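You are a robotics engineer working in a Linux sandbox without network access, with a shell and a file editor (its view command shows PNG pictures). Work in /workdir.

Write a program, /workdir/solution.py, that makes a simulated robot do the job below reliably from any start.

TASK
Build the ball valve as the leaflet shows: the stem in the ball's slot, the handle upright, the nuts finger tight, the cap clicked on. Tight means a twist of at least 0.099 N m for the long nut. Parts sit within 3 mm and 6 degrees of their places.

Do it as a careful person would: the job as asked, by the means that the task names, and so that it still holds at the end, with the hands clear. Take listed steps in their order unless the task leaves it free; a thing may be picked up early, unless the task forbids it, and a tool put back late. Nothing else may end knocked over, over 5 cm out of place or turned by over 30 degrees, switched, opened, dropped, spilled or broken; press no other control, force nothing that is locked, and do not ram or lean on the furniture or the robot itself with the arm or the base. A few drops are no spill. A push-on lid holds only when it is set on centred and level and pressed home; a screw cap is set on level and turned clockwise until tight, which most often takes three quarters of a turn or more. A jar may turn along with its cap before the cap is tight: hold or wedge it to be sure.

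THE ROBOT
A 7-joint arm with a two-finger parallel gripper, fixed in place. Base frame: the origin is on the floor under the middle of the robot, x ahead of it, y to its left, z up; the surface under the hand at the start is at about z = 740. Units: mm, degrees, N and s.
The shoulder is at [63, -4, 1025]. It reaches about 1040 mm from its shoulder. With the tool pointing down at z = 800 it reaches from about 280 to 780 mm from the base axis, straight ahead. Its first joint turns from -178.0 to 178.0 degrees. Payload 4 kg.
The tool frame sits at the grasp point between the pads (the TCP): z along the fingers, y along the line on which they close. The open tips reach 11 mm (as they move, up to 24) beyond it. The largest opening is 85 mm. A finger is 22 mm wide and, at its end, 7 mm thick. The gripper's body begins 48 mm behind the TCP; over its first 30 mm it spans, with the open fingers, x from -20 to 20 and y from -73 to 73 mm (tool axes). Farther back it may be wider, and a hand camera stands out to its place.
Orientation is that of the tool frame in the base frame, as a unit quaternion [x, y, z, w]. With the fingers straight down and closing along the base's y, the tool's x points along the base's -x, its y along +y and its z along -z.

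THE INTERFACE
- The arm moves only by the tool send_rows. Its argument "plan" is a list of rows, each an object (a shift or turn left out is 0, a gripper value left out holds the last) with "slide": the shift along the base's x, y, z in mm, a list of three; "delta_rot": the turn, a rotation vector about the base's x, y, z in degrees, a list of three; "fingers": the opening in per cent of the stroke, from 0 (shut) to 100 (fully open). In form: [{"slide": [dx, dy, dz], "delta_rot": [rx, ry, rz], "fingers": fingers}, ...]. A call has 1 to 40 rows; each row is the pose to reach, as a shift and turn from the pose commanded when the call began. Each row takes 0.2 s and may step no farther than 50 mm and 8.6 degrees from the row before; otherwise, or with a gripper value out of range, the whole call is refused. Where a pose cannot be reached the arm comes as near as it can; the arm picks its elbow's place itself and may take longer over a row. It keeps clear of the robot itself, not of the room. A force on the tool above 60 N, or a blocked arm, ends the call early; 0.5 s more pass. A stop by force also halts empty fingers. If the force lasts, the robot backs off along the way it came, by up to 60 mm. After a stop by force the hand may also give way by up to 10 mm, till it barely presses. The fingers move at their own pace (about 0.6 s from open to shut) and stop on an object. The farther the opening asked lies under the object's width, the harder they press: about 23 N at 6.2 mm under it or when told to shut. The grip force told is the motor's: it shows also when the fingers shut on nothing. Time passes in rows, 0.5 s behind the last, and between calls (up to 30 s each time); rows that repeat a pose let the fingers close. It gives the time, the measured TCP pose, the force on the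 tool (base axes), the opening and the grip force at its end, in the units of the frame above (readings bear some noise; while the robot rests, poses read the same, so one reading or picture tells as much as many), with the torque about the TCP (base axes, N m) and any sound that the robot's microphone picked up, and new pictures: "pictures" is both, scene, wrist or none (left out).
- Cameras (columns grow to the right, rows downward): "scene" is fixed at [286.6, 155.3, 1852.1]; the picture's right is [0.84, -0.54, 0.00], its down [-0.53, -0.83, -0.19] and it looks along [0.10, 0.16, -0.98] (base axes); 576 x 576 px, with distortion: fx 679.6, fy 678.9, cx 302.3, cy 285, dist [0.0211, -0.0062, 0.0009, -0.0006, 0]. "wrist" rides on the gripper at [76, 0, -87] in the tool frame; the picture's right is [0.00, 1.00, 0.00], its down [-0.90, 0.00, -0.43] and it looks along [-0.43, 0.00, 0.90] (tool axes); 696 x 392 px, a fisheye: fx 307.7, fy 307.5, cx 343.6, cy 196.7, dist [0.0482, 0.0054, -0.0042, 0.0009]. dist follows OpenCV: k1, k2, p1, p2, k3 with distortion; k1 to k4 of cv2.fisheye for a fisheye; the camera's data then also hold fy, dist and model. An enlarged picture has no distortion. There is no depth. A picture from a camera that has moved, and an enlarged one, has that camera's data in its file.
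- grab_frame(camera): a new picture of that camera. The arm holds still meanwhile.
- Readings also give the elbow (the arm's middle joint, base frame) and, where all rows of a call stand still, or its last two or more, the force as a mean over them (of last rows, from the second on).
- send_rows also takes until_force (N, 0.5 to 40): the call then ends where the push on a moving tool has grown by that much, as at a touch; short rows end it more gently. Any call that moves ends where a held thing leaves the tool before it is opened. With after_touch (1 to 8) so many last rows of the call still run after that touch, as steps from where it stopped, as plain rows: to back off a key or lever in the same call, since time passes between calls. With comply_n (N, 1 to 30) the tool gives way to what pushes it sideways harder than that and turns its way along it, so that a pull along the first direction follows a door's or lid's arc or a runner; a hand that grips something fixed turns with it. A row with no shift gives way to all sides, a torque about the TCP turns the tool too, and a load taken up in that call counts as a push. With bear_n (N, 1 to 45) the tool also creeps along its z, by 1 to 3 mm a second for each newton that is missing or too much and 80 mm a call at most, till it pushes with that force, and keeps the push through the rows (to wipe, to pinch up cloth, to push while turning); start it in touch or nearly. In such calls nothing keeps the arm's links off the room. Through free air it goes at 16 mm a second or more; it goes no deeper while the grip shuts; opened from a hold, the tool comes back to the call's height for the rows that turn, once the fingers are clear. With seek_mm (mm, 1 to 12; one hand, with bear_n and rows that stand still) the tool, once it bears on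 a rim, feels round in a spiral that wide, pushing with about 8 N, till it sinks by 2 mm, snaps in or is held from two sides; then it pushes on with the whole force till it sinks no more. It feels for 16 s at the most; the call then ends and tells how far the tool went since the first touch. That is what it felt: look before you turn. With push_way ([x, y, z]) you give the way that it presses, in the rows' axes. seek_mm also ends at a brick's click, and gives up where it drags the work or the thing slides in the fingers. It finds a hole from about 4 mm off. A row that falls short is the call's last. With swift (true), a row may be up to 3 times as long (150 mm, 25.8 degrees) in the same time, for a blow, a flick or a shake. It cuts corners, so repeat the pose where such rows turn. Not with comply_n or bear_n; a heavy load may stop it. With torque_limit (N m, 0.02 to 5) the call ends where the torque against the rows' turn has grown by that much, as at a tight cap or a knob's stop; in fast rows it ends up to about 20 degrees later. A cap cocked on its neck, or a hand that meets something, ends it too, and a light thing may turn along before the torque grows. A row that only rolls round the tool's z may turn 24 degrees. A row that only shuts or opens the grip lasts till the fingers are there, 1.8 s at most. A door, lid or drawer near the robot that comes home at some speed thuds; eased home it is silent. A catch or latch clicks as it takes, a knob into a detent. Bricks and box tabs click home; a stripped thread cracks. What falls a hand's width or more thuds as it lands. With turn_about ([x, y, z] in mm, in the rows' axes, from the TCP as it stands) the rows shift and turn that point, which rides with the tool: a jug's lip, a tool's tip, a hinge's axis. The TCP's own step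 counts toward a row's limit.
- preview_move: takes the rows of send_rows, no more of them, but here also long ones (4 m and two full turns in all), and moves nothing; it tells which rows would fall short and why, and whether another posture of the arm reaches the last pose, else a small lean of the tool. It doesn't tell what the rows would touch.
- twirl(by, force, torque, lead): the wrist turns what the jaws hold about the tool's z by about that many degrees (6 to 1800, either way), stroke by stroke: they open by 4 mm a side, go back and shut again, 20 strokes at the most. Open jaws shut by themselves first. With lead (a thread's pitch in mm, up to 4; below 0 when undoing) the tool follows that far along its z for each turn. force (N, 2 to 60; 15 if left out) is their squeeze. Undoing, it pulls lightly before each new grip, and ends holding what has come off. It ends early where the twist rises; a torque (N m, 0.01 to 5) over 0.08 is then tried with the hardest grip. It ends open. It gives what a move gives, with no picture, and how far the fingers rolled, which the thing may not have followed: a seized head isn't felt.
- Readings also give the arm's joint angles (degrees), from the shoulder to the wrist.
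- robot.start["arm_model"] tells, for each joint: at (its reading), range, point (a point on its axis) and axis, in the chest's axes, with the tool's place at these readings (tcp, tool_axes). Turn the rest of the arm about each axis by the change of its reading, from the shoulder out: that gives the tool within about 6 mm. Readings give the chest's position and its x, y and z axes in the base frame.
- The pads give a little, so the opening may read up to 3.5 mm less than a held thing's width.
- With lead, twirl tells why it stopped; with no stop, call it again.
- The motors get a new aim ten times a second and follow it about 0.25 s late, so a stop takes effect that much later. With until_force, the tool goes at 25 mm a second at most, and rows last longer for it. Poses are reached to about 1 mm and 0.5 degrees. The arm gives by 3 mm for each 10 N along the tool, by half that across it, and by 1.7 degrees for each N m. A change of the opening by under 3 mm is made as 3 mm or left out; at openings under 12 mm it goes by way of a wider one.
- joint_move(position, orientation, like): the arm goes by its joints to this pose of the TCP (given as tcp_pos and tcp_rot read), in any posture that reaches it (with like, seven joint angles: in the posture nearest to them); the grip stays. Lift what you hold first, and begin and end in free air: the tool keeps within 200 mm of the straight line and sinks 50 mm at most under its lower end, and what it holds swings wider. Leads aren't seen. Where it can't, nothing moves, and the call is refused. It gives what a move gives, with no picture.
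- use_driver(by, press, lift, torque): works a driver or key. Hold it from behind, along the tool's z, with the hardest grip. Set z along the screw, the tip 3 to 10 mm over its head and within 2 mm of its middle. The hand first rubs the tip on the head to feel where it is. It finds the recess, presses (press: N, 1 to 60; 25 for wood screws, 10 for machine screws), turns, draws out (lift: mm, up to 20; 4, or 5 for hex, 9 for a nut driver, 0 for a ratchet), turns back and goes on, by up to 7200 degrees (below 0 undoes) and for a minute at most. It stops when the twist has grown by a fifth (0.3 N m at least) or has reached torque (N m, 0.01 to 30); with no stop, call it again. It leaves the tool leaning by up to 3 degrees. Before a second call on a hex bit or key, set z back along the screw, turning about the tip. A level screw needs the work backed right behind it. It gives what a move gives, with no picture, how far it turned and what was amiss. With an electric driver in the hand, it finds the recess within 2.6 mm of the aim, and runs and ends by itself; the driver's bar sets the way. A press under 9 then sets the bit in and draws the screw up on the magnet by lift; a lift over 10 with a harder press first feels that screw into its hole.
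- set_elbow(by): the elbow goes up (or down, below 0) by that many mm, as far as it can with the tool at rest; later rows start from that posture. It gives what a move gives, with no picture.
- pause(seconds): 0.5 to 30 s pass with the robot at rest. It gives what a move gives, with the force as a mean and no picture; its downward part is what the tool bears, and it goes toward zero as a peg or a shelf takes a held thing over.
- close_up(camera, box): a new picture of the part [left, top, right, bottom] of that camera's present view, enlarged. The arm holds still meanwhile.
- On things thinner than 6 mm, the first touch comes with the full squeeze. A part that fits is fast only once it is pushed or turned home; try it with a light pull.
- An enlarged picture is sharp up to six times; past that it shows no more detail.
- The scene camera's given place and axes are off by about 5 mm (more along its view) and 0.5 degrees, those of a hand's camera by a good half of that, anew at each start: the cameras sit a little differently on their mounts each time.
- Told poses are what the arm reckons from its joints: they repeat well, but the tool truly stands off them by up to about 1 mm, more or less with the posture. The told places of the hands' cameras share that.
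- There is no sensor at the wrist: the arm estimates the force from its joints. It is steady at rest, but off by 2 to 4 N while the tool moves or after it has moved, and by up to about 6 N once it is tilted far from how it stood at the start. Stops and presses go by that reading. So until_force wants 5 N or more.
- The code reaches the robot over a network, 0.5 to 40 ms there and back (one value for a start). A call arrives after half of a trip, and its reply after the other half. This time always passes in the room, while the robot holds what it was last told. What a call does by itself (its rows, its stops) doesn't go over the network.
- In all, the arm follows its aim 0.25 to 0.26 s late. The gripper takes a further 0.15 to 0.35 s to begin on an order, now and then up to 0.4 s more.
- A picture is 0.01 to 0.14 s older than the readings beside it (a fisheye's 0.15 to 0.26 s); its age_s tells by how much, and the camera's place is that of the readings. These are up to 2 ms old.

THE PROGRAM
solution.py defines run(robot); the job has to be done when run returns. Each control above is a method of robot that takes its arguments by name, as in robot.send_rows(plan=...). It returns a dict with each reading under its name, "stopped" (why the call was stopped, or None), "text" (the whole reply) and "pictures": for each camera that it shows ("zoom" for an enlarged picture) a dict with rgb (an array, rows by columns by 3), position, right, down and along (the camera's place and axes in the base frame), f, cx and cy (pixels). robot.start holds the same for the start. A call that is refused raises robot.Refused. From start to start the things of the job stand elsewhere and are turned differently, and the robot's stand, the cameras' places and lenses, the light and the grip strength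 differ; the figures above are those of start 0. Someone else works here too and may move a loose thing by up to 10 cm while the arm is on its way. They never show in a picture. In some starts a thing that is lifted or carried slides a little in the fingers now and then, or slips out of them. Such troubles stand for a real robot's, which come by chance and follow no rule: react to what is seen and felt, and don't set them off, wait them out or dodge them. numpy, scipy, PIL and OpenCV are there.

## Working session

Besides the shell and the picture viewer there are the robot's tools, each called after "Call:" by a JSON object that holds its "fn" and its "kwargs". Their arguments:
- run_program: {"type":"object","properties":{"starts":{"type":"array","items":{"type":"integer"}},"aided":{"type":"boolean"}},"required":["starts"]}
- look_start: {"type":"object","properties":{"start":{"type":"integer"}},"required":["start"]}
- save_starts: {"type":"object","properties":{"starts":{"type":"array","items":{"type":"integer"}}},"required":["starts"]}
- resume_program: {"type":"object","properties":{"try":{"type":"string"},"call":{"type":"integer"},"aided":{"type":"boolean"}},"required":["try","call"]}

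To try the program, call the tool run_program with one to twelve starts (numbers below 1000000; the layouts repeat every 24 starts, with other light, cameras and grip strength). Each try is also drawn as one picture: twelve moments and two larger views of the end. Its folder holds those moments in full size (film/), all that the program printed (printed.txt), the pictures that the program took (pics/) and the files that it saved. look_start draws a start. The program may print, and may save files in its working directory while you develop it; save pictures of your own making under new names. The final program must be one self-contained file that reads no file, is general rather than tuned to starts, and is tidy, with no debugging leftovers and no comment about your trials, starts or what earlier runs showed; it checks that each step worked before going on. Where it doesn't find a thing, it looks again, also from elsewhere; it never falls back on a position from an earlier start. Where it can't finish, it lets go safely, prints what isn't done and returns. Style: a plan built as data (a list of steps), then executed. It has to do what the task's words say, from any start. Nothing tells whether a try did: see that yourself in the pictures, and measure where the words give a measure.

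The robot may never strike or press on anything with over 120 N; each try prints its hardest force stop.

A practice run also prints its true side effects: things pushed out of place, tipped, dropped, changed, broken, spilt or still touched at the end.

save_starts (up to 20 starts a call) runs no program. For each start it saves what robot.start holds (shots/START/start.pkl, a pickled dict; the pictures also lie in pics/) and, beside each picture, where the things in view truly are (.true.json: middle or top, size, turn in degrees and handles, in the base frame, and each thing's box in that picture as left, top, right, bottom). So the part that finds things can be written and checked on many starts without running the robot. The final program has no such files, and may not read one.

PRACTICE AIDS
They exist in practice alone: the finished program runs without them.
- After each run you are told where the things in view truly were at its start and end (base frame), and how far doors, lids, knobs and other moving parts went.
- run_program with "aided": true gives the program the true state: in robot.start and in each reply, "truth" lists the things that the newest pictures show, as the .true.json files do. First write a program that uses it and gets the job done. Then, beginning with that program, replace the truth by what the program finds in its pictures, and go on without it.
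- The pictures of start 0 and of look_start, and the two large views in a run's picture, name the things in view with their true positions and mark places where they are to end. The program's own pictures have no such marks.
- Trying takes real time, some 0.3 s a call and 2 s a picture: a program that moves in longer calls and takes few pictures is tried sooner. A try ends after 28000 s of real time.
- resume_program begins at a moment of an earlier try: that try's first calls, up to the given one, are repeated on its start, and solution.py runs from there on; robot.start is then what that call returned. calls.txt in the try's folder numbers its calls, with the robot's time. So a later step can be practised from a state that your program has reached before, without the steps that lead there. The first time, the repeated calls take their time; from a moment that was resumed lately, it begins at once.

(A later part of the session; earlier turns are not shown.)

```bash
cd /workdir/dev/src; sed -n 100,141p b_models.py; cat d_arm.py e_world.py
```

```text
        """The headings that tell apart the ways to lie in this rest."""
        alike = [rotvec(rest @ S @ inv(rest)) for S in self.looks]
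        return np.arange(0, min([360] + [abs(r[2]) for r in alike if norm(r[:2]) < 1 < abs(r[2])]) - 1, 10)

    def nearest(self, T, goal):
        """Of the poses that look like T, the one that is turned least from the goal."""
        return max((T @ S for S in self.twins), key=lambda U: (U[:3, :3] * goal[:3, :3]).sum())

    def upward(self, T, rest):
        """Where the side of a part at T points that is on top in this rest."""
        return max(((T @ S)[:3, :3] @ rest[2, :3] for S in self.twins), key=lambda axis: axis[2])


UPRIGHT, UPTURNED = np.eye(4), turn(x=180)
ANY = 36
BASE = Kind('fixture', FIXTURE, 'blue', [UPRIGHT], fold=2)
KINDS = {kind.name: kind for kind in [      # in the order of the search: what is found hides what only looks like a later kind
    Kind('body', BODY, 'steel', [UPRIGHT, UPTURNED, *[lying(78.3, side) for side in (0, 180, 270)]],
         [Hold(shift(), 59.6, 2), Hold(shift(z=14), 59.6, 6, 2), Hold(shift(0, -8.1, 8) @ turn(z=90), 75.8, 6, 3),
          Hold(shift(0, -8.1) @ turn(z=90), 75.8, 6, 3), *[Hold(shift(z=-8) @ turn(z=a), 59.6, 4, 3) for a in range(-45, 46, 15)]],
         mixups=[turn(z=a) for a in (90, 180, 270)], least=0.35, rights=35),
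    Kind('end', END, 'steel', [UPRIGHT, UPTURNED, FRONTWARD],
         [Hold(shift(z=7.5) @ turn(z=a), 37.8, 5.2, a / 30) for a in (0, 15, 75)] + [Hold(shift(z=-4), 80, 8, 4)], 4, rights=55),
    Kind('seat', SEAT, 'steel', [UPRIGHT, UPTURNED, FRONTWARD], [Hold(shift(), 41.8, 0), Hold(shift(), 41.8, 5, 3)], ANY,
         usual=2, mixups=[UPTURNED], rights=55),
    Kind('seal', SEAL, 'teal', [UPRIGHT], [Hold(shift(25.9), 7, 1.35, 0, 3)], ANY, True, thin=True, rights=40),
    Kind('ball', BALL, 'steel', [UPRIGHT], [Hold(turn(z=a), 41.4, 6, abs(a) / 30) for a in range(-75, 91, 15)],
         two_way=True, least=0.17, rights=22),
    Kind('stem', STEM, 'steel', [FRONTWARD], [Hold(shift(z=15) @ turn(z=a), 12, 2.5, 0, 2) for a in range(-80, 91, 10)]
         + [Hold(turn(y=90), 56.2, 4, 2)], 2, mixups=[turn(z=a) for a in range(30, 180, 30)]),
    Kind('handle', HANDLE, 'red', [FRONTWARD, UPRIGHT, turn(y=90)],
         [Hold(shift(z=7.5), 18.4, 3.7), Hold(shift(), 18.4, 3.7, 1), Hold(turn(z=90), 69.3, 6, 2)], 2, True),
    Kind('ring', RING, 'brass', [FRONTWARD, UPRIGHT], [Hold(shift(z=7), 22, 7.5), Hold(shift(), 22, 4.6, 1)], ANY, True),
    Kind('washer', WASHER, 'steel', [UPRIGHT],
         [Hold(shift(y=y), 17.4, sink, y / 4 + 3 - sink / 2) for y in (0, 4) for sink in (5, 3.5)]
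         + [Hold(shift(y=y), 17.4, 1.1, y / 4, 3.5, True) for y in (0, 4, 7)], ANY, True, thin=True),
    Kind('nut', NUT, 'steel', [FRONTWARD, UPRIGHT],
         [Hold(turn(z=90), 13, -2), Hold(shift(z=5), 15, 5.5, 1), Hold(turn(y=90), 24, 4, 3), Hold(turn(y=90), 24, -2.2, 5),
          Hold(shift(7) @ turn(y=90), 24, 4, 4)], 6, True),
    Kind('cap', CAP, 'black', [FRONTWARD, UPRIGHT, UPTURNED],
         [Hold(shift(z=5), 18.5, 6), Hold(turn(z=90), 16, 5, 1), Hold(turn(y=90), 14.9, 5, 3)], 6, mixups=[UPTURNED], least=0.3),
]}


# ---------------------------------------------------------------- the arm

STROKE = 85.0
UP = np.array([0.0, 0.0, 1.0])


def hand(yaw, tilt=0.0, position=(0, 0, 0)):
    """The tool pointing down, its camera looking along `yaw`, its fingers leaning that way by `tilt`."""
    return shift(*position) @ turn(z=yaw) @ turn(y=180 - tilt)


def lean(T):
    """The rotation vector that tips the tool from straight down to where it points."""
    return unit(np.cross(-UP, T[:3, 2])) * angle_between(-UP, T[:3, 2])


def tilt_for(up):
    """The hand's tilt at which this direction of the tool frame points up."""
    return round(np.degrees(np.arctan2(-up[0], -up[2])), 1)


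def hand_yaw(T):
    return heading((turn(*-lean(T)) @ T)[:3, 1]) - 90


def fingertip(opening):
    """How far the fingertips reach beyond the TCP."""
    return np.sqrt(57.5 ** 2 - (opening / 2 - 5.6) ** 2) - 33.0


def pinching(point, yaw, tilt, sink, width):
    """The tool pose whose pads close on the point, with their lowest corner `sink` under it."""
    T, slope = hand(yaw, tilt), np.radians(abs(tilt))
    inward = np.clip(0.6 * sink / max(np.tan(slope), 1e-6), 4, 11)
    under = point - UP * (sink - inward * np.sin(slope))
    return placed(T, under - apply(T, [np.sign(tilt) * (11 - inward), 0, fingertip(width)]))


def between_pads(points, width):
    """Whether the pads, this far apart, bear on some of these points of the tool frame."""
    return ((abs(points[:, 0]) < 10) & (abs(points[:, 1]) > width / 2 - 1.5) & (points[:, 2] < fingertip(width) - 1.5)).any()


@lru_cache(None)
def gripper(opening):
    """The hand's shape in the tool frame."""
    t, h = fingertip(opening), opening / 2
    finger = [(11, h, h + 7.5, t - 38, t), (8, h, h + 12, t - 38, t - 14), (14, h + 1, h + 30, t - 56, t - 35),
              (20, min(h + 1, max(0.6 * h, 9)), h + 14, -50, t - 39)]
    return Model([*[box(-x, x, *sorted((side * a, side * b)), z0, z1) for x, a, b, z0, z1 in finger for side in (-1, 1)],
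                  box(-20, 20, -h - 14, h + 14, -98, -48), box(-14, 14, -0.45 * h - 56, 0.45 * h + 56, -102, -48),
                  box(-44, 44, -44, 44, -260, -97), box(-62, -36, -16, 16, -120, -76), box(40, 85, -46, 46, -160, -118),
                  slab(outline(4, 16), -32, 0, at=shift(76, 0, -87) @ turn(y=-25.5))], 4.0)


class Arm:
    """Moves the tool and takes the hand camera's pictures. `aim` is the pose last commanded."""

    def __init__(self, robot):
        self.robot = robot
        self.state = robot.start
        self.aim = self.pose
        self.mount, self.heard = np.eye(4), ''
        self.wide = robot.start['pictures']['wrist']
        self.camera = inv(self.pose) @ View(self.wide).told
        model = robot.start['arm_model']
        joints = robot.start['chest position'] + np.array([*model['point'], model['tcp']]) @ np.array(robot.start['chest axes'])
        self.shoulder = np.r_[joints[0, :2], joints[1, 2]]
        self.upper, self.fore, self.hand = norm(np.diff(joints[1::2], axis=0))

    @property
    def pose(self):
        T = shift(*self.state['tcp_pos'])
        T[:3, :3] = Rotation.from_quat(self.state['tcp_rot']).as_matrix()
        return T

    @property
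    def opening(self):
        return self.state['opening']

    @property
    def force(self):
        return np.array(self.state['wrist_force'])

    @property
    def shape(self):
        return gripper(int(np.clip(round(self.opening), 0, STROKE))), self.pose

    def wrist(self, T):
        """The wrist's middle, from the shoulder."""
        return T[:3, 3] - self.hand * T[:3, 2] - self.shoulder

    def elbow(self, T):
        """The highest place of the elbow, from the shoulder."""
        wrist = self.wrist(T)
        way, along = unit(wrist), (self.upper ** 2 - self.fore ** 2 + wrist @ wrist) / (2 * norm(wrist))
        return way * along + unit(UP - way * way[2]) * np.sqrt(max(self.upper ** 2 - along ** 2, 0))

    def within(self, T):
        """The pose, moved toward the robot or away from it as far as its reach demands."""
        wrist = self.wrist(T)
        out = np.clip(norm(wrist[:2]), 215, np.sqrt((self.upper + self.fore - 14) ** 2 - wrist[2] ** 2))
        return shift(*unit(wrist[:2]) * out - wrist[:2]) @ T

    def bend(self, T):
        """The wrist's bend in degrees; below 0 where it is bent the unusual way."""
        forearm, axis = unit(self.wrist(T) - self.elbow(T)), T[:3, 2]
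        usual = np.cross(forearm, axis) @ unit(np.cross(UP, self.wrist(T)))
        return angle_between(forearm, axis) if forearm @ axis < 0 < usual else np.degrees(np.arcsin(usual))

    def reaches(self, T):
        return norm((self.within(T) - T)[:3, 3]) < 0.01 and 12 < self.bend(T) < 108

    def roll(self, T):
        """About the last joint's angle that this pose takes."""
        return wrap(180 + hand_yaw(T) - heading(self.wrist(T)))

    def swing(self, T):
        """The turn of the hand that leads to T without winding the last joint past its end."""
        now, joint = self.aim, self.state['joint angles'][6]
        wound = joint + wrap(self.roll(now) - joint)
        goal = min(self.roll(T) + np.array([-360, 0, 360]), key=lambda a: abs(a - wound) + 16 * max(abs(a) - 175, 0))
        return goal - wound + wrap(heading(self.wrist(T)) - heading(self.wrist(now)))

    def effort(self, T):
        """How awkward the pose is for the arm; about 1 is worth avoiding."""
        sideways = abs(T[:3, 2] @ unit(np.cross(UP, self.wrist(T))))
        return max(abs(self.roll(T)) - 140, 0) / 40 + abs(self.swing(T)) / 300 + 1.5 * sideways + max(28 - self.bend(T), 0) / 4

    @staticmethod
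    def between(A, B, step=42.0, swing=None):
        """Poses from A to B, a row apart."""
        yaw, tipped, tipping, way = hand_yaw(A), lean(A), lean(B) - lean(A), B[:3, 3] - A[:3, 3]
        swing = wrap(hand_yaw(B) - yaw) if swing is None else swing + wrap(hand_yaw(B) - yaw - swing)
        n = int(max(1, np.ceil(norm(way) / step), np.ceil((abs(swing) + norm(tipping)) / 8)))
        return [placed(turn(*tipped + tipping * s) @ hand(yaw + swing * s), A[:3, 3] + way * s) for s in np.arange(1, n + 1) / n]

    def note(self, reply):
        self.state = reply
        self.heard += reply['text'].partition('heard:')[2].partition('\n')[0]

    def follow(self, poses, opening=None, **options):
        """Go through these poses. Returns why the arm stopped short, or None."""
        fingers = {} if opening is None else {'fingers': float(np.clip(opening / STROKE * 100, 0, 100))}
        while poses:
            turned = np.cumsum([norm(rotvec(b @ inv(a))) for a, b in zip([self.aim] + poses, poses)])
            n = min(40, int((turned < 170).sum()))
            plan = [{'slide': (T - self.aim)[:3, 3].tolist(), 'delta_rot': rotvec(T @ inv(self.aim)).tolist(), **fingers} for T in poses[:n]]
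            self.note(self.robot.send_rows(plan=plan, **options))
            if self.state['stopped'] or 'out of reach' in self.state['text']:
                self.aim = self.pose
                return self.state['stopped'] or 'out of reach'
            self.aim, poses = poses[n - 1], poses[n:]
        return None

    def go(self, T, opening=None, step=42.0, **options):
        return self.follow(self.between(self.aim, T, step), opening, **options)

    def move(self, way, opening=None, step=42.0, **options):
        return self.go(shift(*way) @ self.aim, opening, step, **options)

    def grip(self, opening):
        self.follow([self.aim], opening)

    def pinch(self, width, thin):
        """Close on a part: first just up to it, so that the fingers do not strike it."""
        self.grip(width - 0.4)
        self.grip(min(width - 3.7, self.opening - 3.2) if thin else 0)

    def nip(self, width):
        """Close on a flat part until it is just felt; a harder grip with the pads' very ends squeezes it out."""
        for under in (0.7, 1.2, 1.7):
            self.follow([self.aim] * 3, width - under)
            if self.state['grip_force'] > 1.2:
                break
            self.grip(width + 5)

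    def holds(self, hold):
        return abs(self.opening - hold.width + 0.5) < 3.5 and self.state['grip_force'] > 0.4

    def unwind(self):
        """Rise, and go by the joints to the arm's plain posture."""
        self.go(self.within(placed(self.pose, np.r_[self.pose[:2, 3], self.shoulder[2] + 60])))
        bearing = heading(self.pose[:3, 3] - self.shoulder)
        T = hand(bearing + 180, 0, self.shoulder + apply(turn(z=bearing), [420, 0, 80]))
        self.state = self.robot.joint_move(position=T[:3, 3].tolist(), orientation=Rotation.from_matrix(T[:3, :3]).as_quat().tolist(),
                                           like=[float(bearing), 20, 0, 75, 0, 85, 0])
        self.aim = self.pose

    def touch(self, T, force, step):
        """Go toward T until something is met; a first stop may be the force reading's drift. Returns how far short it is."""
        if self.go(T, step=step, until_force=force) and norm((self.pose - T)[:3, 3]) > 4:
            self.go(T, step=2, until_force=force)
        return norm((self.pose - T)[:3, 3])

    def bear(self, way, force, most=45):
        """From a touch, push along `way` with this force, aiming at `most` so far."""
        for _ in range(8):
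            missing = force + self.force @ way
            step = min(missing / 2.6, 6, most)
            if missing < 3 or step < 0.5 or self.move(way * step, step=2):
                break
            most -= step

    def push(self, way, force):
        """Bear on something; then ease off, staying where the push has led."""
        self.bear(way, force)
        self.move(way * min((self.pose - self.aim)[:3, 3] @ way, 0), step=5)

    def twirl(self, degrees, torque, lead):
        self.state = self.robot.twirl(by=degrees, force=15, torque=torque, lead=lead)
        self.aim = self.pose

    def rest_elbow(self):
        """In free air: bring the elbow back up, and the aim back to where the tool is."""
        low = self.shoulder[2] + self.elbow(self.pose)[2] - self.state['elbow'][2]
        if low > 15 and abs(self.roll(self.pose)) < 160:
            self.state = self.robot.set_elbow(by=float(low + 10))
        if norm((self.aim - self.pose)[:3, 3]) > 1.2 or norm(rotvec(self.aim @ inv(self.pose))) > 0.6:
            self.aim = self.pose

    def look(self, point, half):
        """An enlarged picture of what lies within `half` mm of the point, once the arm has come to rest."""
        self.note(self.robot.pause(seconds=0.6))
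        lens, pose = View(self.wide), self.pose @ self.camera
        u, v = lens.project(point, pose @ self.mount)
        height, width = lens.rgb.shape[:2]
        size = np.clip(half / norm(point - pose[:3, 3]) * self.wide['f'], width / 12, height / 2 - 1)
        u, v = np.clip(u, size, width - size), np.clip(v, size, height - size)
        reply = self.robot.close_up(camera='wrist', box=[float(c) for c in (u - size, v - size, u + size, v + size)])
        return View(reply['pictures']['zoom'], self.mount, [self.shape])

    def viewing(self, point, distance, yaw, tilt):
        """The tool pose that has the point on the camera's axis."""
        T = hand(yaw, tilt)
        return placed(T, point - apply(T @ self.camera, [0, 0, distance]))


# ---------------------------------------------------------------- what lies where

WORKTOP = (-560, 560, -252, 360)     # the part of the table, in the fixture's frame, where parts are sought and put
LEVELS = (0.0, 6.0, 9.6, 14.0)       # the table, a tray's floor, the fixture's plate, a tray's ribs
DECKS = {'body': 85.5, 'end': 96.7}  # the valve's top, once this part is on


class Thing:
    def __init__(self, kind, pose):
        self.kind, self.pose = kind, pose

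    @property
    def place(self):
        return self.pose[:3, 3]

    @property
    def shape(self):
        return self.kind.model, self.pose


class Bench:
    """What is known of the table: the fixture with what is built on it, the furniture and the loose parts."""

    def __init__(self, fixture):
        self.fixture, self.leaflet = fixture, fixture @ shift(0, 130)
        self.loose, self.built = [], []
        self.misses = []        # where a part could not be taken or put down, with the hand's orientation; and the hold

    def screens(self, but=None):
        """The shapes that may hide a part, each with its pose."""
        return [(FIXTURE, self.fixture), (SCREWS, self.fixture), (LEAFLET, self.leaflet),
                *[thing.shape for thing in self.built + self.loose if thing is not but]]

    def trouble(self, place):
        return sum(norm(T[:3, 3] - place) < 20 for T, _ in self.misses)

    def clear(self, model, T, margin, but=None):
        """Whether a shape keeps this far from the sides of everything, and does not sink into any top."""
        if apply(inv(self.fixture) @ T, model.points)[:, 2].min() < -0.4:
            return False
        shapes, T = self.screens(but) + [(tray, self.fixture) for tray in TRAYS], shift(z=margin + 0.5) @ T
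        return not any(touching(model, T, other, pose, margin) for other, pose in shapes)

    @property
    def deck(self):
        """The middle of the valve's top, as far as it is built."""
        return apply(self.fixture, [0, 0, max([40] + [DECKS.get(thing.kind.name, 0) for thing in self.built])])

    def ground(self, point):
        """The point on the table, a tray's floor, the fixture's plate or the valve's top under this one."""
        x, y, z = apply(inv(self.fixture), point)
        if max(abs(x), abs(y)) < 42 and z > 36:
            return np.r_[point[:2], self.deck[2]]
        floors = [(FIXTURE, 9.6)] + [(tray, 6.0) for tray in TRAYS]
        return apply(self.fixture, [x, y, max([0] + [z for model, z in floors if model.contains(np.array([[x, y, 3.0]]))[0]])])

    def vacant(self, kind, T, but=None):
        """Whether a loose part could be there for all that is known."""
        x, y, z = apply(inv(self.fixture), T[:3, 3])
        points, aloft = apply(T, kind.model.core[:300]), z > 36 and np.hypot(x, y) > 3
        return (WORKTOP[0] < x < WORKTOP[1] and WORKTOP[2] < y < WORKTOP[3] and (abs(x) > 55 or abs(y) > 20 or aloft)
                and all(model.contains(apply(inv(pose), points)).mean() < 0.06 + 0.2 * aloft for model, pose in self.screens(but)))

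    def spot(self, kind, areas, rests, count=1, but=None):
        """Matches for a kind, as (merit, pose); each area is a view, a middle and a half width."""
        found = [(score, T, view, middle) for view, middle, half in areas for score, T in search(kind, view, middle, half, rests)]
        tried, tip = [], 10 if len(rests) > len(kind.rests) else 1
        for _, T, view, middle in sorted(found, key=lambda f: -f[0]):
            sight = view.eye - T[:3, 3]
            T = shift(*sight * (self.ground(np.r_[T[:2, 3], middle[2]])[2] - middle[2]) / sight[2]) @ T
            screens = self.screens(but)
            fresh = sum(norm(T[:3, 3] - U[:3, 3]) < 10 for _, U in tried) < 2 * len(rests)
            if fresh and self.vacant(kind, T, but) and view.coat(kind, T, screens)[0] > 0.4:
                T, agree = fit(kind.model, T, [view], (3, 3, 2, tip, tip, 8), (4, 2.5, 1.5, 0.9), screens)
                tried.append((merit(kind, T, [view], agree, screens), T))
                if len(tried) >= 2 * count * len(rests) + 2 * len(areas):
                    break
        return tried

    def measure(self, thing, views):
        """Fit a loose part to views from above and from the side: flat or leaning, either way round. Returns the merit."""
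        kind, T, screens = thing.kind, thing.pose, self.screens(thing)
        sight = views[0].eye - thing.place
        starts = [shift(*sight * rise / sight[2]) @ T for rise in (0, 4, 8)]
        if kind.model.radius < 15:
            starts += [placed(turn(*tip) @ T, starts[1][:3, 3]) for tip in ((24, 0), (-24, 0), (0, 24), (0, -24))]
        starts += [T @ other for other in kind.mixups]
        tried = [fit(kind.model, U, views, (3, 3, 3, 8, 8, 8), (3, 1.6, 0.9, 0.5), screens) for U in starts]
        T, agree = max(tried, key=lambda f: f[1])
        thing.pose = T
        for rest in kind.rests:
            axis = kind.upward(T, rest)
            height = apply(inv(self.fixture), T[:3, 3])[2] - rest[2, 3]
            level = min(LEVELS, key=lambda z: abs(z - height))
            if angle_between(axis, UP) < 5:
                U = placed(turn(*unit(np.cross(axis, UP)) * angle_between(axis, UP)) @ T, T[:3, 3])
                U = shift(z=level - height) @ U if height < 0 or abs(level - height) < 1.3 else U
                thing.pose, agree = fit(kind.model, U, views, (1, 1, 0.01, 0.01, 0.01, 3), (0.9, 0.5), screens)
        return merit(kind, thing.pose, views, agree, screens)

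    def free_spots(self, near, shoulder):
        """Places on the bare table for a part to be put on, the handiest first."""
        grid = apply(self.fixture, [(x, y, 0) for x in range(-425, 426, 25) for y in range(-200, 126, 25)])
        shapes = self.screens() + [(tray, self.fixture) for tray in TRAYS]
        clutter = np.concatenate([apply(pose, model.points[::7]) for model, pose in shapes])
        room = cKDTree(clutter[:, :2]).query(grid[:, :2])[0]
        out = norm((grid - shoulder)[:, :2])
        cost = np.maximum(70 - room, 0) / 10 + np.maximum(abs(out - 500) - 90, 0) / 30 + (norm(grid - near) + norm(grid - self.fixture[:3, 3])) / 300
        return [grid[k] for k in np.argsort(cost) if room[k] > 25 and not self.trouble(grid[k])
                and abs(self.ground(grid[k])[2] - grid[k, 2]) < 1][:24:4]

    def perches(self, washer):
        """Places on the ribs of the washers' tray, the handiest first."""
        def cost(spot):
            room = min([norm(spot - thing.place) for thing in self.loose if thing is not washer] + [45])
            return norm(spot - washer.place) - 12 * room

        return sorted(apply(self.fixture, [(x, y, LEVELS[-1]) for x in WASHER_RIBS for y in (55, 65, 75)]), key=cost)
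```

```bash
cd /workdir/dev/src; cat f_job.py
```

```text
# ---------------------------------------------------------------- getting about, and finding things

TABLE = 740.0
HEIGHTS = (20, 28, 42, 60, 95, 122, 135, 160, 200, 285)     # over the table, for the lowest point of the hand and its load
TILTS = (0, 10, -10, 20, -20, 30, -30, 40, -40, 50, -50)
SURVEY = [(-100, -120), (-300, -120), (-280, 110), (0, 110), (280, 110), (300, -120), (100, -120)]


class Setback(Exception):
    """Something went wrong, and the step starts afresh."""


class Scout:
    """Moves the arm about the bench without touching anything, and finds out what lies where."""

    def __init__(self, robot):
        self.robot, self.arm = robot, Arm(robot)
        self.bench = None
        self.held, self.grip = None, None       # the part in the hand, with its pose in the tool frame; how it was taken
        self.missing = Counter()                # the parts that are not built in yet
        self.mirages = []                       # where a closer look did not bear out a part
        self.surveys = 0
        self.handled = set()                    # the kinds that the fingers have touched
        self.lost = None                        # the part that last left the fingers
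        self.balked = None                      # the part that last met something early as it was put down

    def free(self, T, opening, margin, but=None):
        return self.arm.reaches(T) and self.bench.clear(gripper(round(min(opening, STROKE))), T, margin, but)

    def route(self, goal, opening):
        """Poses that lead up, across and down to the goal, as low as is safe; a part is carried gently, and close to the ground."""
        arm, bench = self.arm, self.bench
        shapes = [(gripper(round(opening)), np.eye(4))] + ([self.held.shape] if self.held else [])
        heights = HEIGHTS if self.held else HEIGHTS[3 if norm((goal - arm.aim)[:2, 3]) > 120 else 1:]

        def raised(T, height):
            low = min(apply(T @ G, model.points)[:, 2].min() for model, G in shapes)
            return arm.within(shift(z=max(TABLE + height - low, 0)) @ T)

        def in_front(T):
            return shift(*bench.fixture[:3, 1] * min(-20 - apply(inv(bench.fixture), T[:3, 3])[1], 0)) @ T if bench else T

        def safe(S, T):
            return bench and all(bench.clear(model, shift(z=-8) @ U @ G, 10) for U in [S, *arm.between(S, T, 13)] for model, G in shapes)

        courses, A, B = [], raised(arm.aim, heights[0]), raised(goal, heights[0])
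        for C, D in ((A, B), (in_front(A), in_front(B))):
            across = [T for T in [*arm.between(A, C), *arm.between(C, D, 38, arm.swing(goal)), *arm.between(D, B)]
                      if not alike(T, A, 1, 1) and not alike(T, B, 1, 1)]
            course = [A, *[shift(z=-300 if self.held else 0) @ T for T in across], B]
            needs = [next((h for h in heights if safe(raised(S, h), raised(T, h))), heights[-1]) for S, T in zip(course, course[1:])]
            levels = np.maximum([needs[0], *needs], [*needs, needs[-1]]) if self.held else [max(needs)] * len(course)
            courses.append((sum(levels), list(map(raised, course, levels))))
            if max(needs) == heights[0]:
                break
        poses, course = [arm.aim], min(courses, key=lambda c: c[0])[1]
        for T in [*course, goal]:
            if not alike(T, poses[-1], 0.05, 0.05):
                poses += arm.between(poses[-1], T, 20 if self.held else 48) + [T] * (T is course[0] or T is course[-1])
        return poses[1:]

    def travel(self, goal, opening=None):
        arm = self.arm
        for attempt in range(3):
            why = arm.follow(self.route(goal, arm.opening if opening is None else opening) or [goal], opening)
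            self.check_hold()
            if why and 'force' in why:
                raise Setback('the hand met something on its way')
            arm.rest_elbow()
            if alike(arm.pose, goal, 3, 2) and arm.state['joint angles'][5] > 0:
                return
            if attempt:
                arm.unwind()
        raise Setback('the arm did not get there')

    def drop_at(self, kind, T):
        """Note that a part has come down somewhere under this pose."""
        self.lost = Thing(kind, placed(T, self.bench.ground(T[:3, 3]) + UP * kind.rests[0][2, 3]))
        self.bench.loose.append(self.lost)

    def check_hold(self):
        if self.held and not self.arm.holds(self.grip.hold):
            thing, self.held = self.held, None
            self.drop_at(thing.kind, self.arm.pose @ thing.pose)
            raise Setback(f'the {thing.kind.name} slipped out of the fingers')

    def peek(self, point, half, slant, facing=None, but=None):
        """A picture of what lies within `half` mm of the point: `slant` degrees off the vertical, toward `facing` if it can be."""
        arm, near, options = self.arm, max(195, 2.6 * half), []
        for yaw, tilt, back in product(range(0, 360, 30), (-55, -40, -25.5, -10, 0, 10, 20), (0, 60, 140)):
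            T = arm.within(arm.viewing(point, near + back, heading(self.bench.fixture[:3, 1]) + yaw, tilt))
            camera = T @ arm.camera
            sight = point - camera[:3, 3]
            askew = 0 if facing is None else abs(wrap(heading(sight) - facing))
            options.append((arm.effort(T) + abs(angle_between(sight, -UP) - slant) / 8 + abs(norm(sight) - near) / 100
                            + angle_between(sight, camera[:3, 2]) / 15 + askew / 12, T))
        marks = point + np.c_[np.r_[ROUND[0][::3] * 0.6, ROUND[0][::6] * 0.2] * half, np.zeros(18)]
        marks = apply(but.pose, but.kind.model.core[:40]) if but else marks
        best = np.inf, None
        for cost, T in sorted(options, key=lambda o: o[0]):
            if cost < best[0] and self.free(T, STROKE, 15):
                cost += 8 * screened(marks, (T @ arm.camera)[:3, 3], [(gripper(round(STROKE)), T), *self.bench.screens(but)]).mean()
                best = min(best, (cost, T), key=lambda o: o[0])
        if best[1] is None:
            raise Setback('there is no place to look from')
        self.travel(best[1], STROKE)
        return arm.look(point, half)

    def find_fixture(self):
        """The fixture's rough pose, with its y away from the robot; sought in the first pictures, then along an arc."""
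        arm = self.arm
        views = [View(picture) for picture in self.robot.start['pictures'].values()]
        for bearing in (None, 0, 50, -50, 100, -100):
            if bearing is not None:
                self.travel(arm.within(arm.viewing(apply(turn(z=bearing), [550, 0, TABLE]), 450, bearing + 180, -25.5)), STROKE)
                views = [View(self.robot.grab_frame(camera=name)['pictures'][name]) for name in ('wrist', 'scene')]
            found = [f for view in views for f in search(BASE, view, np.array([0, 0, TABLE]), 900, BASE.rests)]
            places = [T[:3, 3] for _, T in sorted(found, key=lambda f: -f[0]) if 300 < norm((T[:3, 3] - arm.shoulder)[:2]) < 800]
            for place in places[:2]:
                self.travel(arm.within(arm.viewing(place, 430, heading(arm.shoulder - place), -25.5)), STROKE)
                view = arm.look(place, 170)
                fits = [fit(FIXTURE, T, [view], (8, 8, 1, 0.1, 0.1, 5), (8, 5, 3, 1.5, 0.9))
                        for _, T in search(BASE, view, place, 110, BASE.rests)[:3]]
                T, agree = max(fits, key=lambda f: f[1], default=(None, 0))
                if agree > 0.4:
                    return T if T[:3, 1] @ (T[:3, 3] - arm.shoulder) > 0 else T @ turn(z=180)
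        raise Setback('the fixture was not found')

    def set_up(self):
        """Find the fixture, and learn from it how the hand's camera sits on its mount."""
        arm, self.bench = self.arm, None
        arm.mount, self.surveys = np.eye(4), 0
        fixture = self.find_fixture()
        self.bench, middle, views = Bench(fixture), apply(fixture, [0, 0, 50]), []
        for yaw, tilt in ((0, 0), (90, 0), (180, 0), (180, -25)):
            self.travel(arm.within(arm.viewing(middle, 240, heading(fixture[:3, 1]) + yaw, tilt)), STROKE)
            views.append(arm.look(middle, 85))
        arm.mount, self.bench.fixture, agree = calibrate(views, fixture)
        if agree < 0.4:
            raise Setback('the pictures of the fixture do not agree')
        self.survey()
        if len(self.bench.loose) < self.missing.total():
            self.survey()

    def seek(self, kind, areas, count=1, but=None):
        """The likeliest places of a kind in these areas, as (merit, pose). Once handled, it may lie in an odd pose."""
        def doubted(match):
            return match[0] / (1 + sum(k is kind and norm(match[1][:3, 3] - place) < 12 for k, place in self.mirages))

        def best():
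            ranked = sorted(found, key=doubted, reverse=True)
            return [(score, T) for k, (score, T) in enumerate(ranked) if all(norm((T - U)[:3, 3]) > 10 for _, U in ranked[:k])][:count]

        found = self.bench.spot(kind, areas, kind.rests if but or self.bench.built else kind.usual, count, but)
        if kind in self.handled and sum(doubted(match) > kind.least + 0.1 for match in best()) < count:
            found += [(0.75 * score, T) for score, T in self.bench.spot(kind, areas, kind.tumbles, count, but)]
        return best()

    def survey(self):
        """Look the whole table over for the missing parts, each time from other places."""
        arm, bench, views = self.arm, self.bench, []
        x0, y0, yaw = [(0, 0, 180), (60, 45, 150), (-60, -45, 210), (-60, 45, 180), (60, -45, 180)][self.surveys % 5]
        for x, y in SURVEY:
            point = apply(bench.fixture, [x + x0, y + y0, 0])
            self.travel(arm.within(arm.viewing(point, 420, heading(bench.fixture[:3, 1]) + yaw, -25.5)), STROKE)
            views.append(arm.look(point, 195))
        if not self.surveys:
            bench.leaflet = find_leaflet(views, bench.fixture)
        self.surveys, bench.loose = self.surveys + 1, []
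        areas = [(view, np.r_[view.eye[:2], TABLE + 3], 175) for view in views]
        on_top = [(self.peek(bench.deck, 75, 0), bench.deck, 45)] if self.handled else []
        for name, kind in KINDS.items():
            count = self.missing[name]
            found = self.seek(kind, areas + on_top * (kind in self.handled), count) if count else []
            bench.loose += [Thing(kind, T) for score, T in found if score > kind.least / 2]

    def locate(self, thing):
        """Measure a part at or near the place where it is believed to be. Returns whether it is there."""
        kind, bench = thing.kind, self.bench
        close = kind.model.radius + 16
        for half in (close, close + 115, close):
            top = self.peek(thing.place, half, 0, but=thing)
            found = self.seek(kind, [(top, bench.ground(thing.place), half - kind.model.radius + 5)], but=thing)
            if found and found[0][0] > 0.7 * kind.least:
                believed, thing.pose = thing.pose, found[0][1]
                if half > close:
                    continue
                if bench.measure(thing, [top, self.peek(thing.place, close, 38, but=thing)]) > kind.least:
                    return True
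                thing.pose = believed
            if half > close:
                break
        self.mirages.append((kind, thing.place))
        bench.loose.remove(thing)
        return False

    def find_slot(self, ball):
        """Turn the ball's pose to where its slot is, which shows only from its own side. Returns whether it was seen."""
        facing = heading(ball.place - self.arm.shoulder)
        for turned in (0, 90, -90, 180, 45, -135):
            view = self.peek(ball.place, 35, 40, facing + turned, ball)
            ball.pose, contrast = slot_in(view, ball.pose)
            if contrast > 0.5:
                if abs(wrap(heading(ball.place - view.eye) - heading(ball.pose[:3, 1]))) > 35:
                    view = self.peek(ball.place, 35, 40, heading(ball.pose[:3, 1]), ball)
                    ball.pose, contrast = slot_in(view, ball.pose)
                return contrast > 0.5
        return False
```

```bash
cd /workdir/dev/src; cat g_build.py
```

```text
# ---------------------------------------------------------------- handling the parts

# The tool pose that takes a part, the part's pose in the tool frame, the hold, and the opening to come and go with.
Grip = namedtuple('Grip', 'pose carry hold opening')
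DOWNWARD, BACKWARD = -UP, np.array([0.0, 1.0, 0.0])
ROOMS = ((10, 2.5), (7, 1.5), (5, 0.6))         # how much wider than a part the fingers open, and how far they keep off all else
NUDGES = ((0, 0), (0, 0), (0.9, 0), (-0.9, 0), (0, 0.9), (0, -0.9), (1.3, 1.3), (-1.3, -1.3), (1.3, -1.3), (-1.3, 1.3))


def key(T):
    return (T.round(1) + 0.0).tobytes()


class Handler(Scout):
    """Picks parts up, sets them aside and brings them to their places."""

    def grips(self, thing, holds):
        """All ways to pinch the part that are within reach, each with its cost."""
        thin = thing.kind.thin
        for hold, S in product(holds, thing.kind.twins):
            U = thing.pose @ S @ hold.frame
            for side, tilt in product((90, -90), TILTS) if abs(U[2, 0]) < 0.135 else ():
                H = pinching(U[:3, 3], heading(U[:3, 0]) + side, tilt, hold.sink, hold.width)
                carry = inv(H) @ thing.pose @ S
                if self.arm.reaches(H) and (thin or between_pads(apply(carry, thing.kind.model.points[::3]), hold.width)):
                    tried = sum((1 if used is hold else 0.3) * alike(placed(H, thing.place), T, 20, 25) for T, used in self.bench.misses)
                    askew = abs(tilt) / (2 if thin and hold.sink < 2 else 20) + 10 * abs(U[2, 0])
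                    yield hold.cost + askew + self.arm.effort(H) + tried, Grip(H, carry, hold, None)

    def roomy(self, T, width, room, but):
        """Whether the fingers can come to this pose, or leave it, and close on a part."""
        gap, margin = room
        return (self.free(T, width + gap, margin, but) and self.free(T, width, margin, but)
                and all(self.free(T @ shift(z=-back), width + gap, margin, but) for back in (20, 45)))

    def choose(self, thing, options, placing):
        """Of options (cost, grip, how), the cheapest that has room and for which `placing` finds the part's next pose."""
        taken, put = {}, {}
        options = [(cost + 1.5 * k, room, grip, how) for cost, grip, how in options for k, room in enumerate(ROOMS)]
        for _, room, grip, how in sorted(options, key=lambda o: o[0]):
            taking, putting = (room, key(grip.pose)), (room, key(grip.carry), how)
            if put.get(putting, True) is not None:
                if taking not in taken:
                    fingers = apply(inv(grip.carry), gripper(round(min(grip.hold.width + room[0], STROKE))).points)
                    taken[taking] = not thing.kind.model.contains(fingers, 0.5).any() and self.roomy(grip.pose, grip.hold.width, room, thing)
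                if taken[taking]:
                    put[putting] = placing(grip, how, room)
                    if put[putting] is not None:
                        return grip._replace(opening=grip.hold.width + room[0]), put[putting]
        return None

    def plan_fit(self, thing, place):
        """A grip with which the part can go straight to its place, and its pose there; or None."""
        kind, goal, way = thing.kind, self.bench.fixture @ place.goal, self.bench.fixture[:3, :3] @ place.way
        holds = [hold if place.sink is None else hold._replace(sink=place.sink) for hold in kind.holds if not hold.shaky]

        def leaning(Q, grip):
            """How far the hand leans there; at the front of the valve its camera has to look at it."""
            T = Q @ inv(grip.carry)
            return 180 if T[:3, 0] @ way > 0.3 > abs(way[2]) else angle_between(T[:3, 2], -UP)

        def placing(grip, _, room):
            goals = [goal @ S for S in kind.twins[:kind.fold] if leaning(goal @ S, grip) < leaning(goal, grip) + 3]
            for Q in sorted(goals, key=lambda Q: self.arm.effort(Q @ inv(grip.carry))):
                poses = [shift(*-way * back) @ Q @ inv(grip.carry) for back in np.linspace(place.short, place.stops[0], 4)]
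                if all(self.free(T, grip.hold.width + gap, room[1], thing) for gap in (room[0], 0) for T in poses):
                    return Q
            return None

        return self.choose(thing, [(cost + leaning(goal, grip) / 15, grip, None) for cost, grip in self.grips(thing, holds)
                                   if leaning(goal, grip) < place.lean], placing)

    def plan_aside(self, thing, place, last=False):
        """A grip, and a pose to put the part down in from which it can go on to its place; or None. The `last` such move
        has to turn it the right side up. A washer goes on a rib, where the fingers can reach under it."""
        kind, here, options, prospects = thing.kind, thing.pose, [], {}
        spots = self.bench.perches(thing) if kind.model is WASHER else self.bench.free_spots(thing.place, self.arm.shoulder)
        tops = [(place.askew(rest) // 12, S[:3, :3] @ rest[2, :3])
                for rest in kind.rests for S in kind.twins[::max(kind.fold // 2, 1)]] + [(16, None)]
        for (cost, grip), (loss, top) in product(self.grips(thing, kind.holds), tops):
            up = grip.pose[2, :3] if top is None else grip.carry[:3, :3] @ top
            for tilt in {np.clip(tilt_for(up), -most, most) for most in (30, 40, 50, 55)}:
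                off = angle_between(hand(0, tilt)[:3, :3] @ up, UP)
                if (not last and off < 4) if loss else off < kind.rights:
                    options.append((cost + loss + abs(tilt) / 30 + (tilt > 30) + off / 8, grip, tilt))

        def leads_on(Q):
            there = key(kind.nearest(Q, here))
            if there not in prospects and len(prospects) < 40:
                thing.pose = Q
                prospects[there] = self.plan_fit(thing, place) or (place.askew(Q) > 45 and self.plan_aside(thing, place, True))
                thing.pose = here
            return prospects.get(there, True)

        return self.choose(thing, options, lambda grip, tilt, room: next(
            (Q for Q in self.spare_poses(thing, grip, tilt, room, spots) if last or 2 < place.askew(Q) < kind.rights or leads_on(Q)), None))

    def spare_poses(self, thing, grip, tilt, room, spots, fall=0.0):
        """Poses `fall` mm over the spots in which the tilted hand can leave the part."""
        model = thing.kind.model
        for spot in spots:
            poses = [hand(yaw, tilt) @ grip.carry for yaw in range(0, 360, 30)]
            poses = [placed(Q, spot - UP * (apply(Q, model.points)[:, 2].min() - Q[2, 3] - fall)) for Q in poses]
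            for Q in sorted(poses, key=lambda Q: self.arm.effort(Q @ inv(grip.carry)))[:7]:
                if self.roomy(Q @ inv(grip.carry), grip.hold.width, room, thing) and self.bench.clear(model, Q, 5, thing):
                    yield Q

    def plan_shove(self, thing):
        """Where the shut fingers start and how they move to push the part to where it can be gripped; or None."""
        kind, bench, here = thing.kind, self.bench, thing.pose
        ground, behind = bench.ground(thing.place), kind.model.radius + 14
        for far, bearing in product((25, 60, 120), np.roll(range(0, 360, 30), bench.trouble(thing.place))):
            side, way = (apply(turn(z=heading(bench.fixture[:3, 0]) + bearing), v) for v in ([0, 1, 0], [1, 0, 0]))
            ends = [shift(*way * far * share) @ here for share in (0.3, 0.6, 1)]
            outward = way @ bench.fixture[:3, 1] < 0.1 and (inv(bench.fixture) @ ends[-1])[1, 3] < -200
            if outward or not all(bench.clear(kind.model, shift(z=1) @ T, 0.5, thing) and bench.vacant(kind, T, thing) for T in ends):
                continue
            thing.pose = ends[-1]
            gained = any(self.roomy(grip.pose, grip.hold.width, ROOMS[0], thing) for _, grip in self.grips(thing, kind.holds))
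            thing.pose, stroke = here, way * (far + 12)
            for tilt, yaw, aside in product(TILTS[:7], range(0, 360, 90), (0, 5, -5)) if gained else ():
                T = pinching(ground + UP * 5 - way * behind + side * aside, heading(way) + yaw, tilt, 4, 0)
                if all(self.free(shift(*step) @ T, 0, 1, thing) for step in (UP * 40, 0 * UP, stroke / 3, stroke * 2 / 3, stroke)):
                    return T, stroke
        return None

    def shove(self, thing):
        plan, arm = self.plan_shove(thing), self.arm
        self.bench.misses += [(shift(*thing.place), None)] * 2
        if plan:
            T, stroke = plan
            self.travel(shift(z=40) @ T, 0)
            if arm.touch(T, 8, 5) < 3:
                arm.go(shift(z=-2.5 * thing.kind.thin) @ T)
                arm.move(stroke, step=4, until_force=15)
                thing.pose = shift(*(arm.pose - T)[:2, 3] - 12 * unit(stroke)[:2]) @ thing.pose
                arm.move(-3 * unit(stroke))
            arm.move(UP * 40, step=15)

    def pick(self, thing, grip, away=UP * 25):
        """Take the part, after a last look from just over it."""
        arm, bench, kind, hold, screens = self.arm, self.bench, thing.kind, grip.hold, self.bench.screens(thing)
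        self.travel(grip.pose @ shift(z=-45), grip.opening)
        view = arm.look(thing.place, kind.model.radius + 14)
        T, agree = fit(kind.model, thing.pose, [view], (2, 2, 0.005, 0.005, 0.005, 0.05), (3, 1.6, 0.9, 0.5), screens)
        bench.misses.append((placed(grip.pose, thing.place), hold))
        if (agree < 0.6 and merit(kind, T, [view], agree, screens) < 0.6 * kind.least) or not alike(T, thing.pose, 4, 8):
            raise Setback(f'the {kind.name} has been moved')
        pose, thing.pose = T @ inv(thing.pose) @ grip.pose, T
        self.handled.add(kind)
        arm.go(pose @ shift(z=-45))
        if arm.touch(shift(z=2) @ pose, 9, 5) > 2:
            arm.go(pose @ shift(z=-45))
            raise Setback(f'the fingers met something beside the {kind.name}')
        arm.go(shift(z=-hold.dip) @ pose, hold.width + 5, step=3)
        arm.nip(hold.width) if hold.shaky else arm.pinch(hold.width, kind.thin)
        carry = inv(arm.pose) @ pose @ grip.carry
        carry[1, 3] = grip.carry[1, 3]
        if arm.holds(hold):
            arm.go(shift(*unit(away) * 4) @ pose, step=4)
        if not arm.holds(hold):
            arm.go(shift(z=1) @ pose, max(grip.opening, arm.opening + 5))
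            arm.go(pose @ shift(z=-45))
            raise Setback(f'the fingers did not get hold of the {kind.name}')
        bench.misses.pop()
        bench.loose.remove(thing)
        self.held, self.grip = Thing(kind, carry), grip
        arm.go(shift(*away) @ pose, step=13)
        self.check_hold()

    def take(self, thing, grip, pose):
        """Pick a part up that is to go to this pose, and return the pose; a hexagon held by its corners may roll onto its flats."""
        self.pick(thing, grip)
        rolled = turn(z=30 if thing.kind.fold == 6 and self.arm.opening < grip.hold.width - 1.5 else 0)
        self.held.pose, self.grip = self.held.pose @ rolled, grip._replace(carry=grip.carry @ rolled)
        return pose @ rolled

    def let_go(self):
        """Open, and draw the fingers back. Returns the part, where it was let go."""
        arm, thing = self.arm, Thing(self.held.kind, self.arm.pose @ self.held.pose)
        self.held = None
        arm.grip(self.grip.opening)
        arm.go(arm.aim @ shift(z=-max(45, thing.kind.model.radius + 25)), step=15)
        return thing

    def put_down(self, pose):
        tool = pose @ inv(self.held.pose)
        self.travel(shift(z=25) @ tool)
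        if self.arm.touch(shift(z=-1.5) @ tool, 6, 3) > 7 and self.balked is not self.held:
            self.balked = self.held
            self.bench.misses.append((shift(*self.bench.ground(pose[:3, 3])), None))
            raise Setback(f'something lies where the {self.held.kind.name} was to be put down')
        self.bench.loose.append(self.let_go())

    def line_up(self, place, goal):
        """From one picture of both, correct where the held part is and where it is to go. Returns the latter."""
        arm, bench, kind = self.arm, self.bench, self.held.kind
        T = arm.pose @ self.held.pose
        view = arm.look(T[:3, 3], max(kind.model.radius + 16, 50))
        firm, slid = (fit(kind.model, T, [view], spread, reaches, bench.screens(), arm.pose) for spread, reaches in (
            ((1, 0.3, 0.02, 0.05, 0.05, 0.05), (2, 1, 0.5)), ((4, 1, 4, 1, 8, 1), (7, 4, 2, 1, 0.5))))
        T, agree = slid if slid[1] > firm[1] + 0.1 else firm
        if agree < 0.5 * kind.least:
            raise Setback(f'the {kind.name} does not sit in the fingers as it should')
        self.held.pose = inv(arm.pose) @ T
        onto = next((thing for thing in bench.built if thing.kind.name == place.onto), Thing(BASE, bench.fixture))
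        screens = [shape for shape in bench.screens() if shape[0] is not onto.kind.model] + [(kind.model, T)]
        seen, agree = fit(onto.kind.model, onto.pose, [view], (1, 1, 0.02, 0.005, 0.005, 0.2), (1.6, 0.9, 0.5), screens)
        return seen @ inv(onto.pose) @ goal if agree > 0.2 and alike(seen, onto.pose, 2.5, 3) else goal

    def insert(self, place, goal):
        """Bring the held part to its place, and keep hold of it."""
        arm, axes = self.arm, self.bench.fixture[:3, :3]
        way = axes @ place.way
        sideways = np.array([axes[:, 0], np.cross(way, axes[:, 0])])

        def at(pose, back):
            return shift(*-way * back) @ pose @ inv(self.held.pose)

        def left(pose):
            return (pose - arm.pose @ self.held.pose)[:3, 3] @ way

        def sight():
            seen = self.line_up(place, goal)
            T = at(seen, place.short)
            if not alike(self.held.pose, self.grip.carry, 3, 4) and (
                    angle_between(T[:3, 2], -UP) > place.lean + 4 or not self.free(T, self.grip.hold.width, -0.5)):
                raise Setback(f'the {self.held.kind.name} has slid in the fingers')
            return seen

        self.travel(at(goal, place.stops[0]))
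        entry = arm.aim
        try:
            for before, stop in zip(place.stops, place.stops[1:]):
                seen = sight()
                arm.go(at(seen, before))
                arm.touch(at(seen, stop), 8, 5)
                self.check_hold()
            for nudge in NUDGES:
                seen = shift(*nudge @ sideways) @ sight()
                arm.go(at(seen, place.stops[-1]), step=5)
                depths = np.arange(-place.past, place.short, 0.25)
                back = next((back for back in depths if self.free(at(seen, back), self.grip.hold.width, 0)), place.short - 1)
                arm.go(at(seen, back), step=2, until_force=8 if place.way is DOWNWARD else 13)
                self.check_hold()
                if left(seen) < place.short:
                    return
                arm.go(at(seen, place.stops[-1]), step=5)
            raise Setback(f'the {self.held.kind.name} does not go in')
        except Setback:
            arm.move(way * min((entry - arm.aim)[:3, 3] @ way, 0), step=8)
            raise
```

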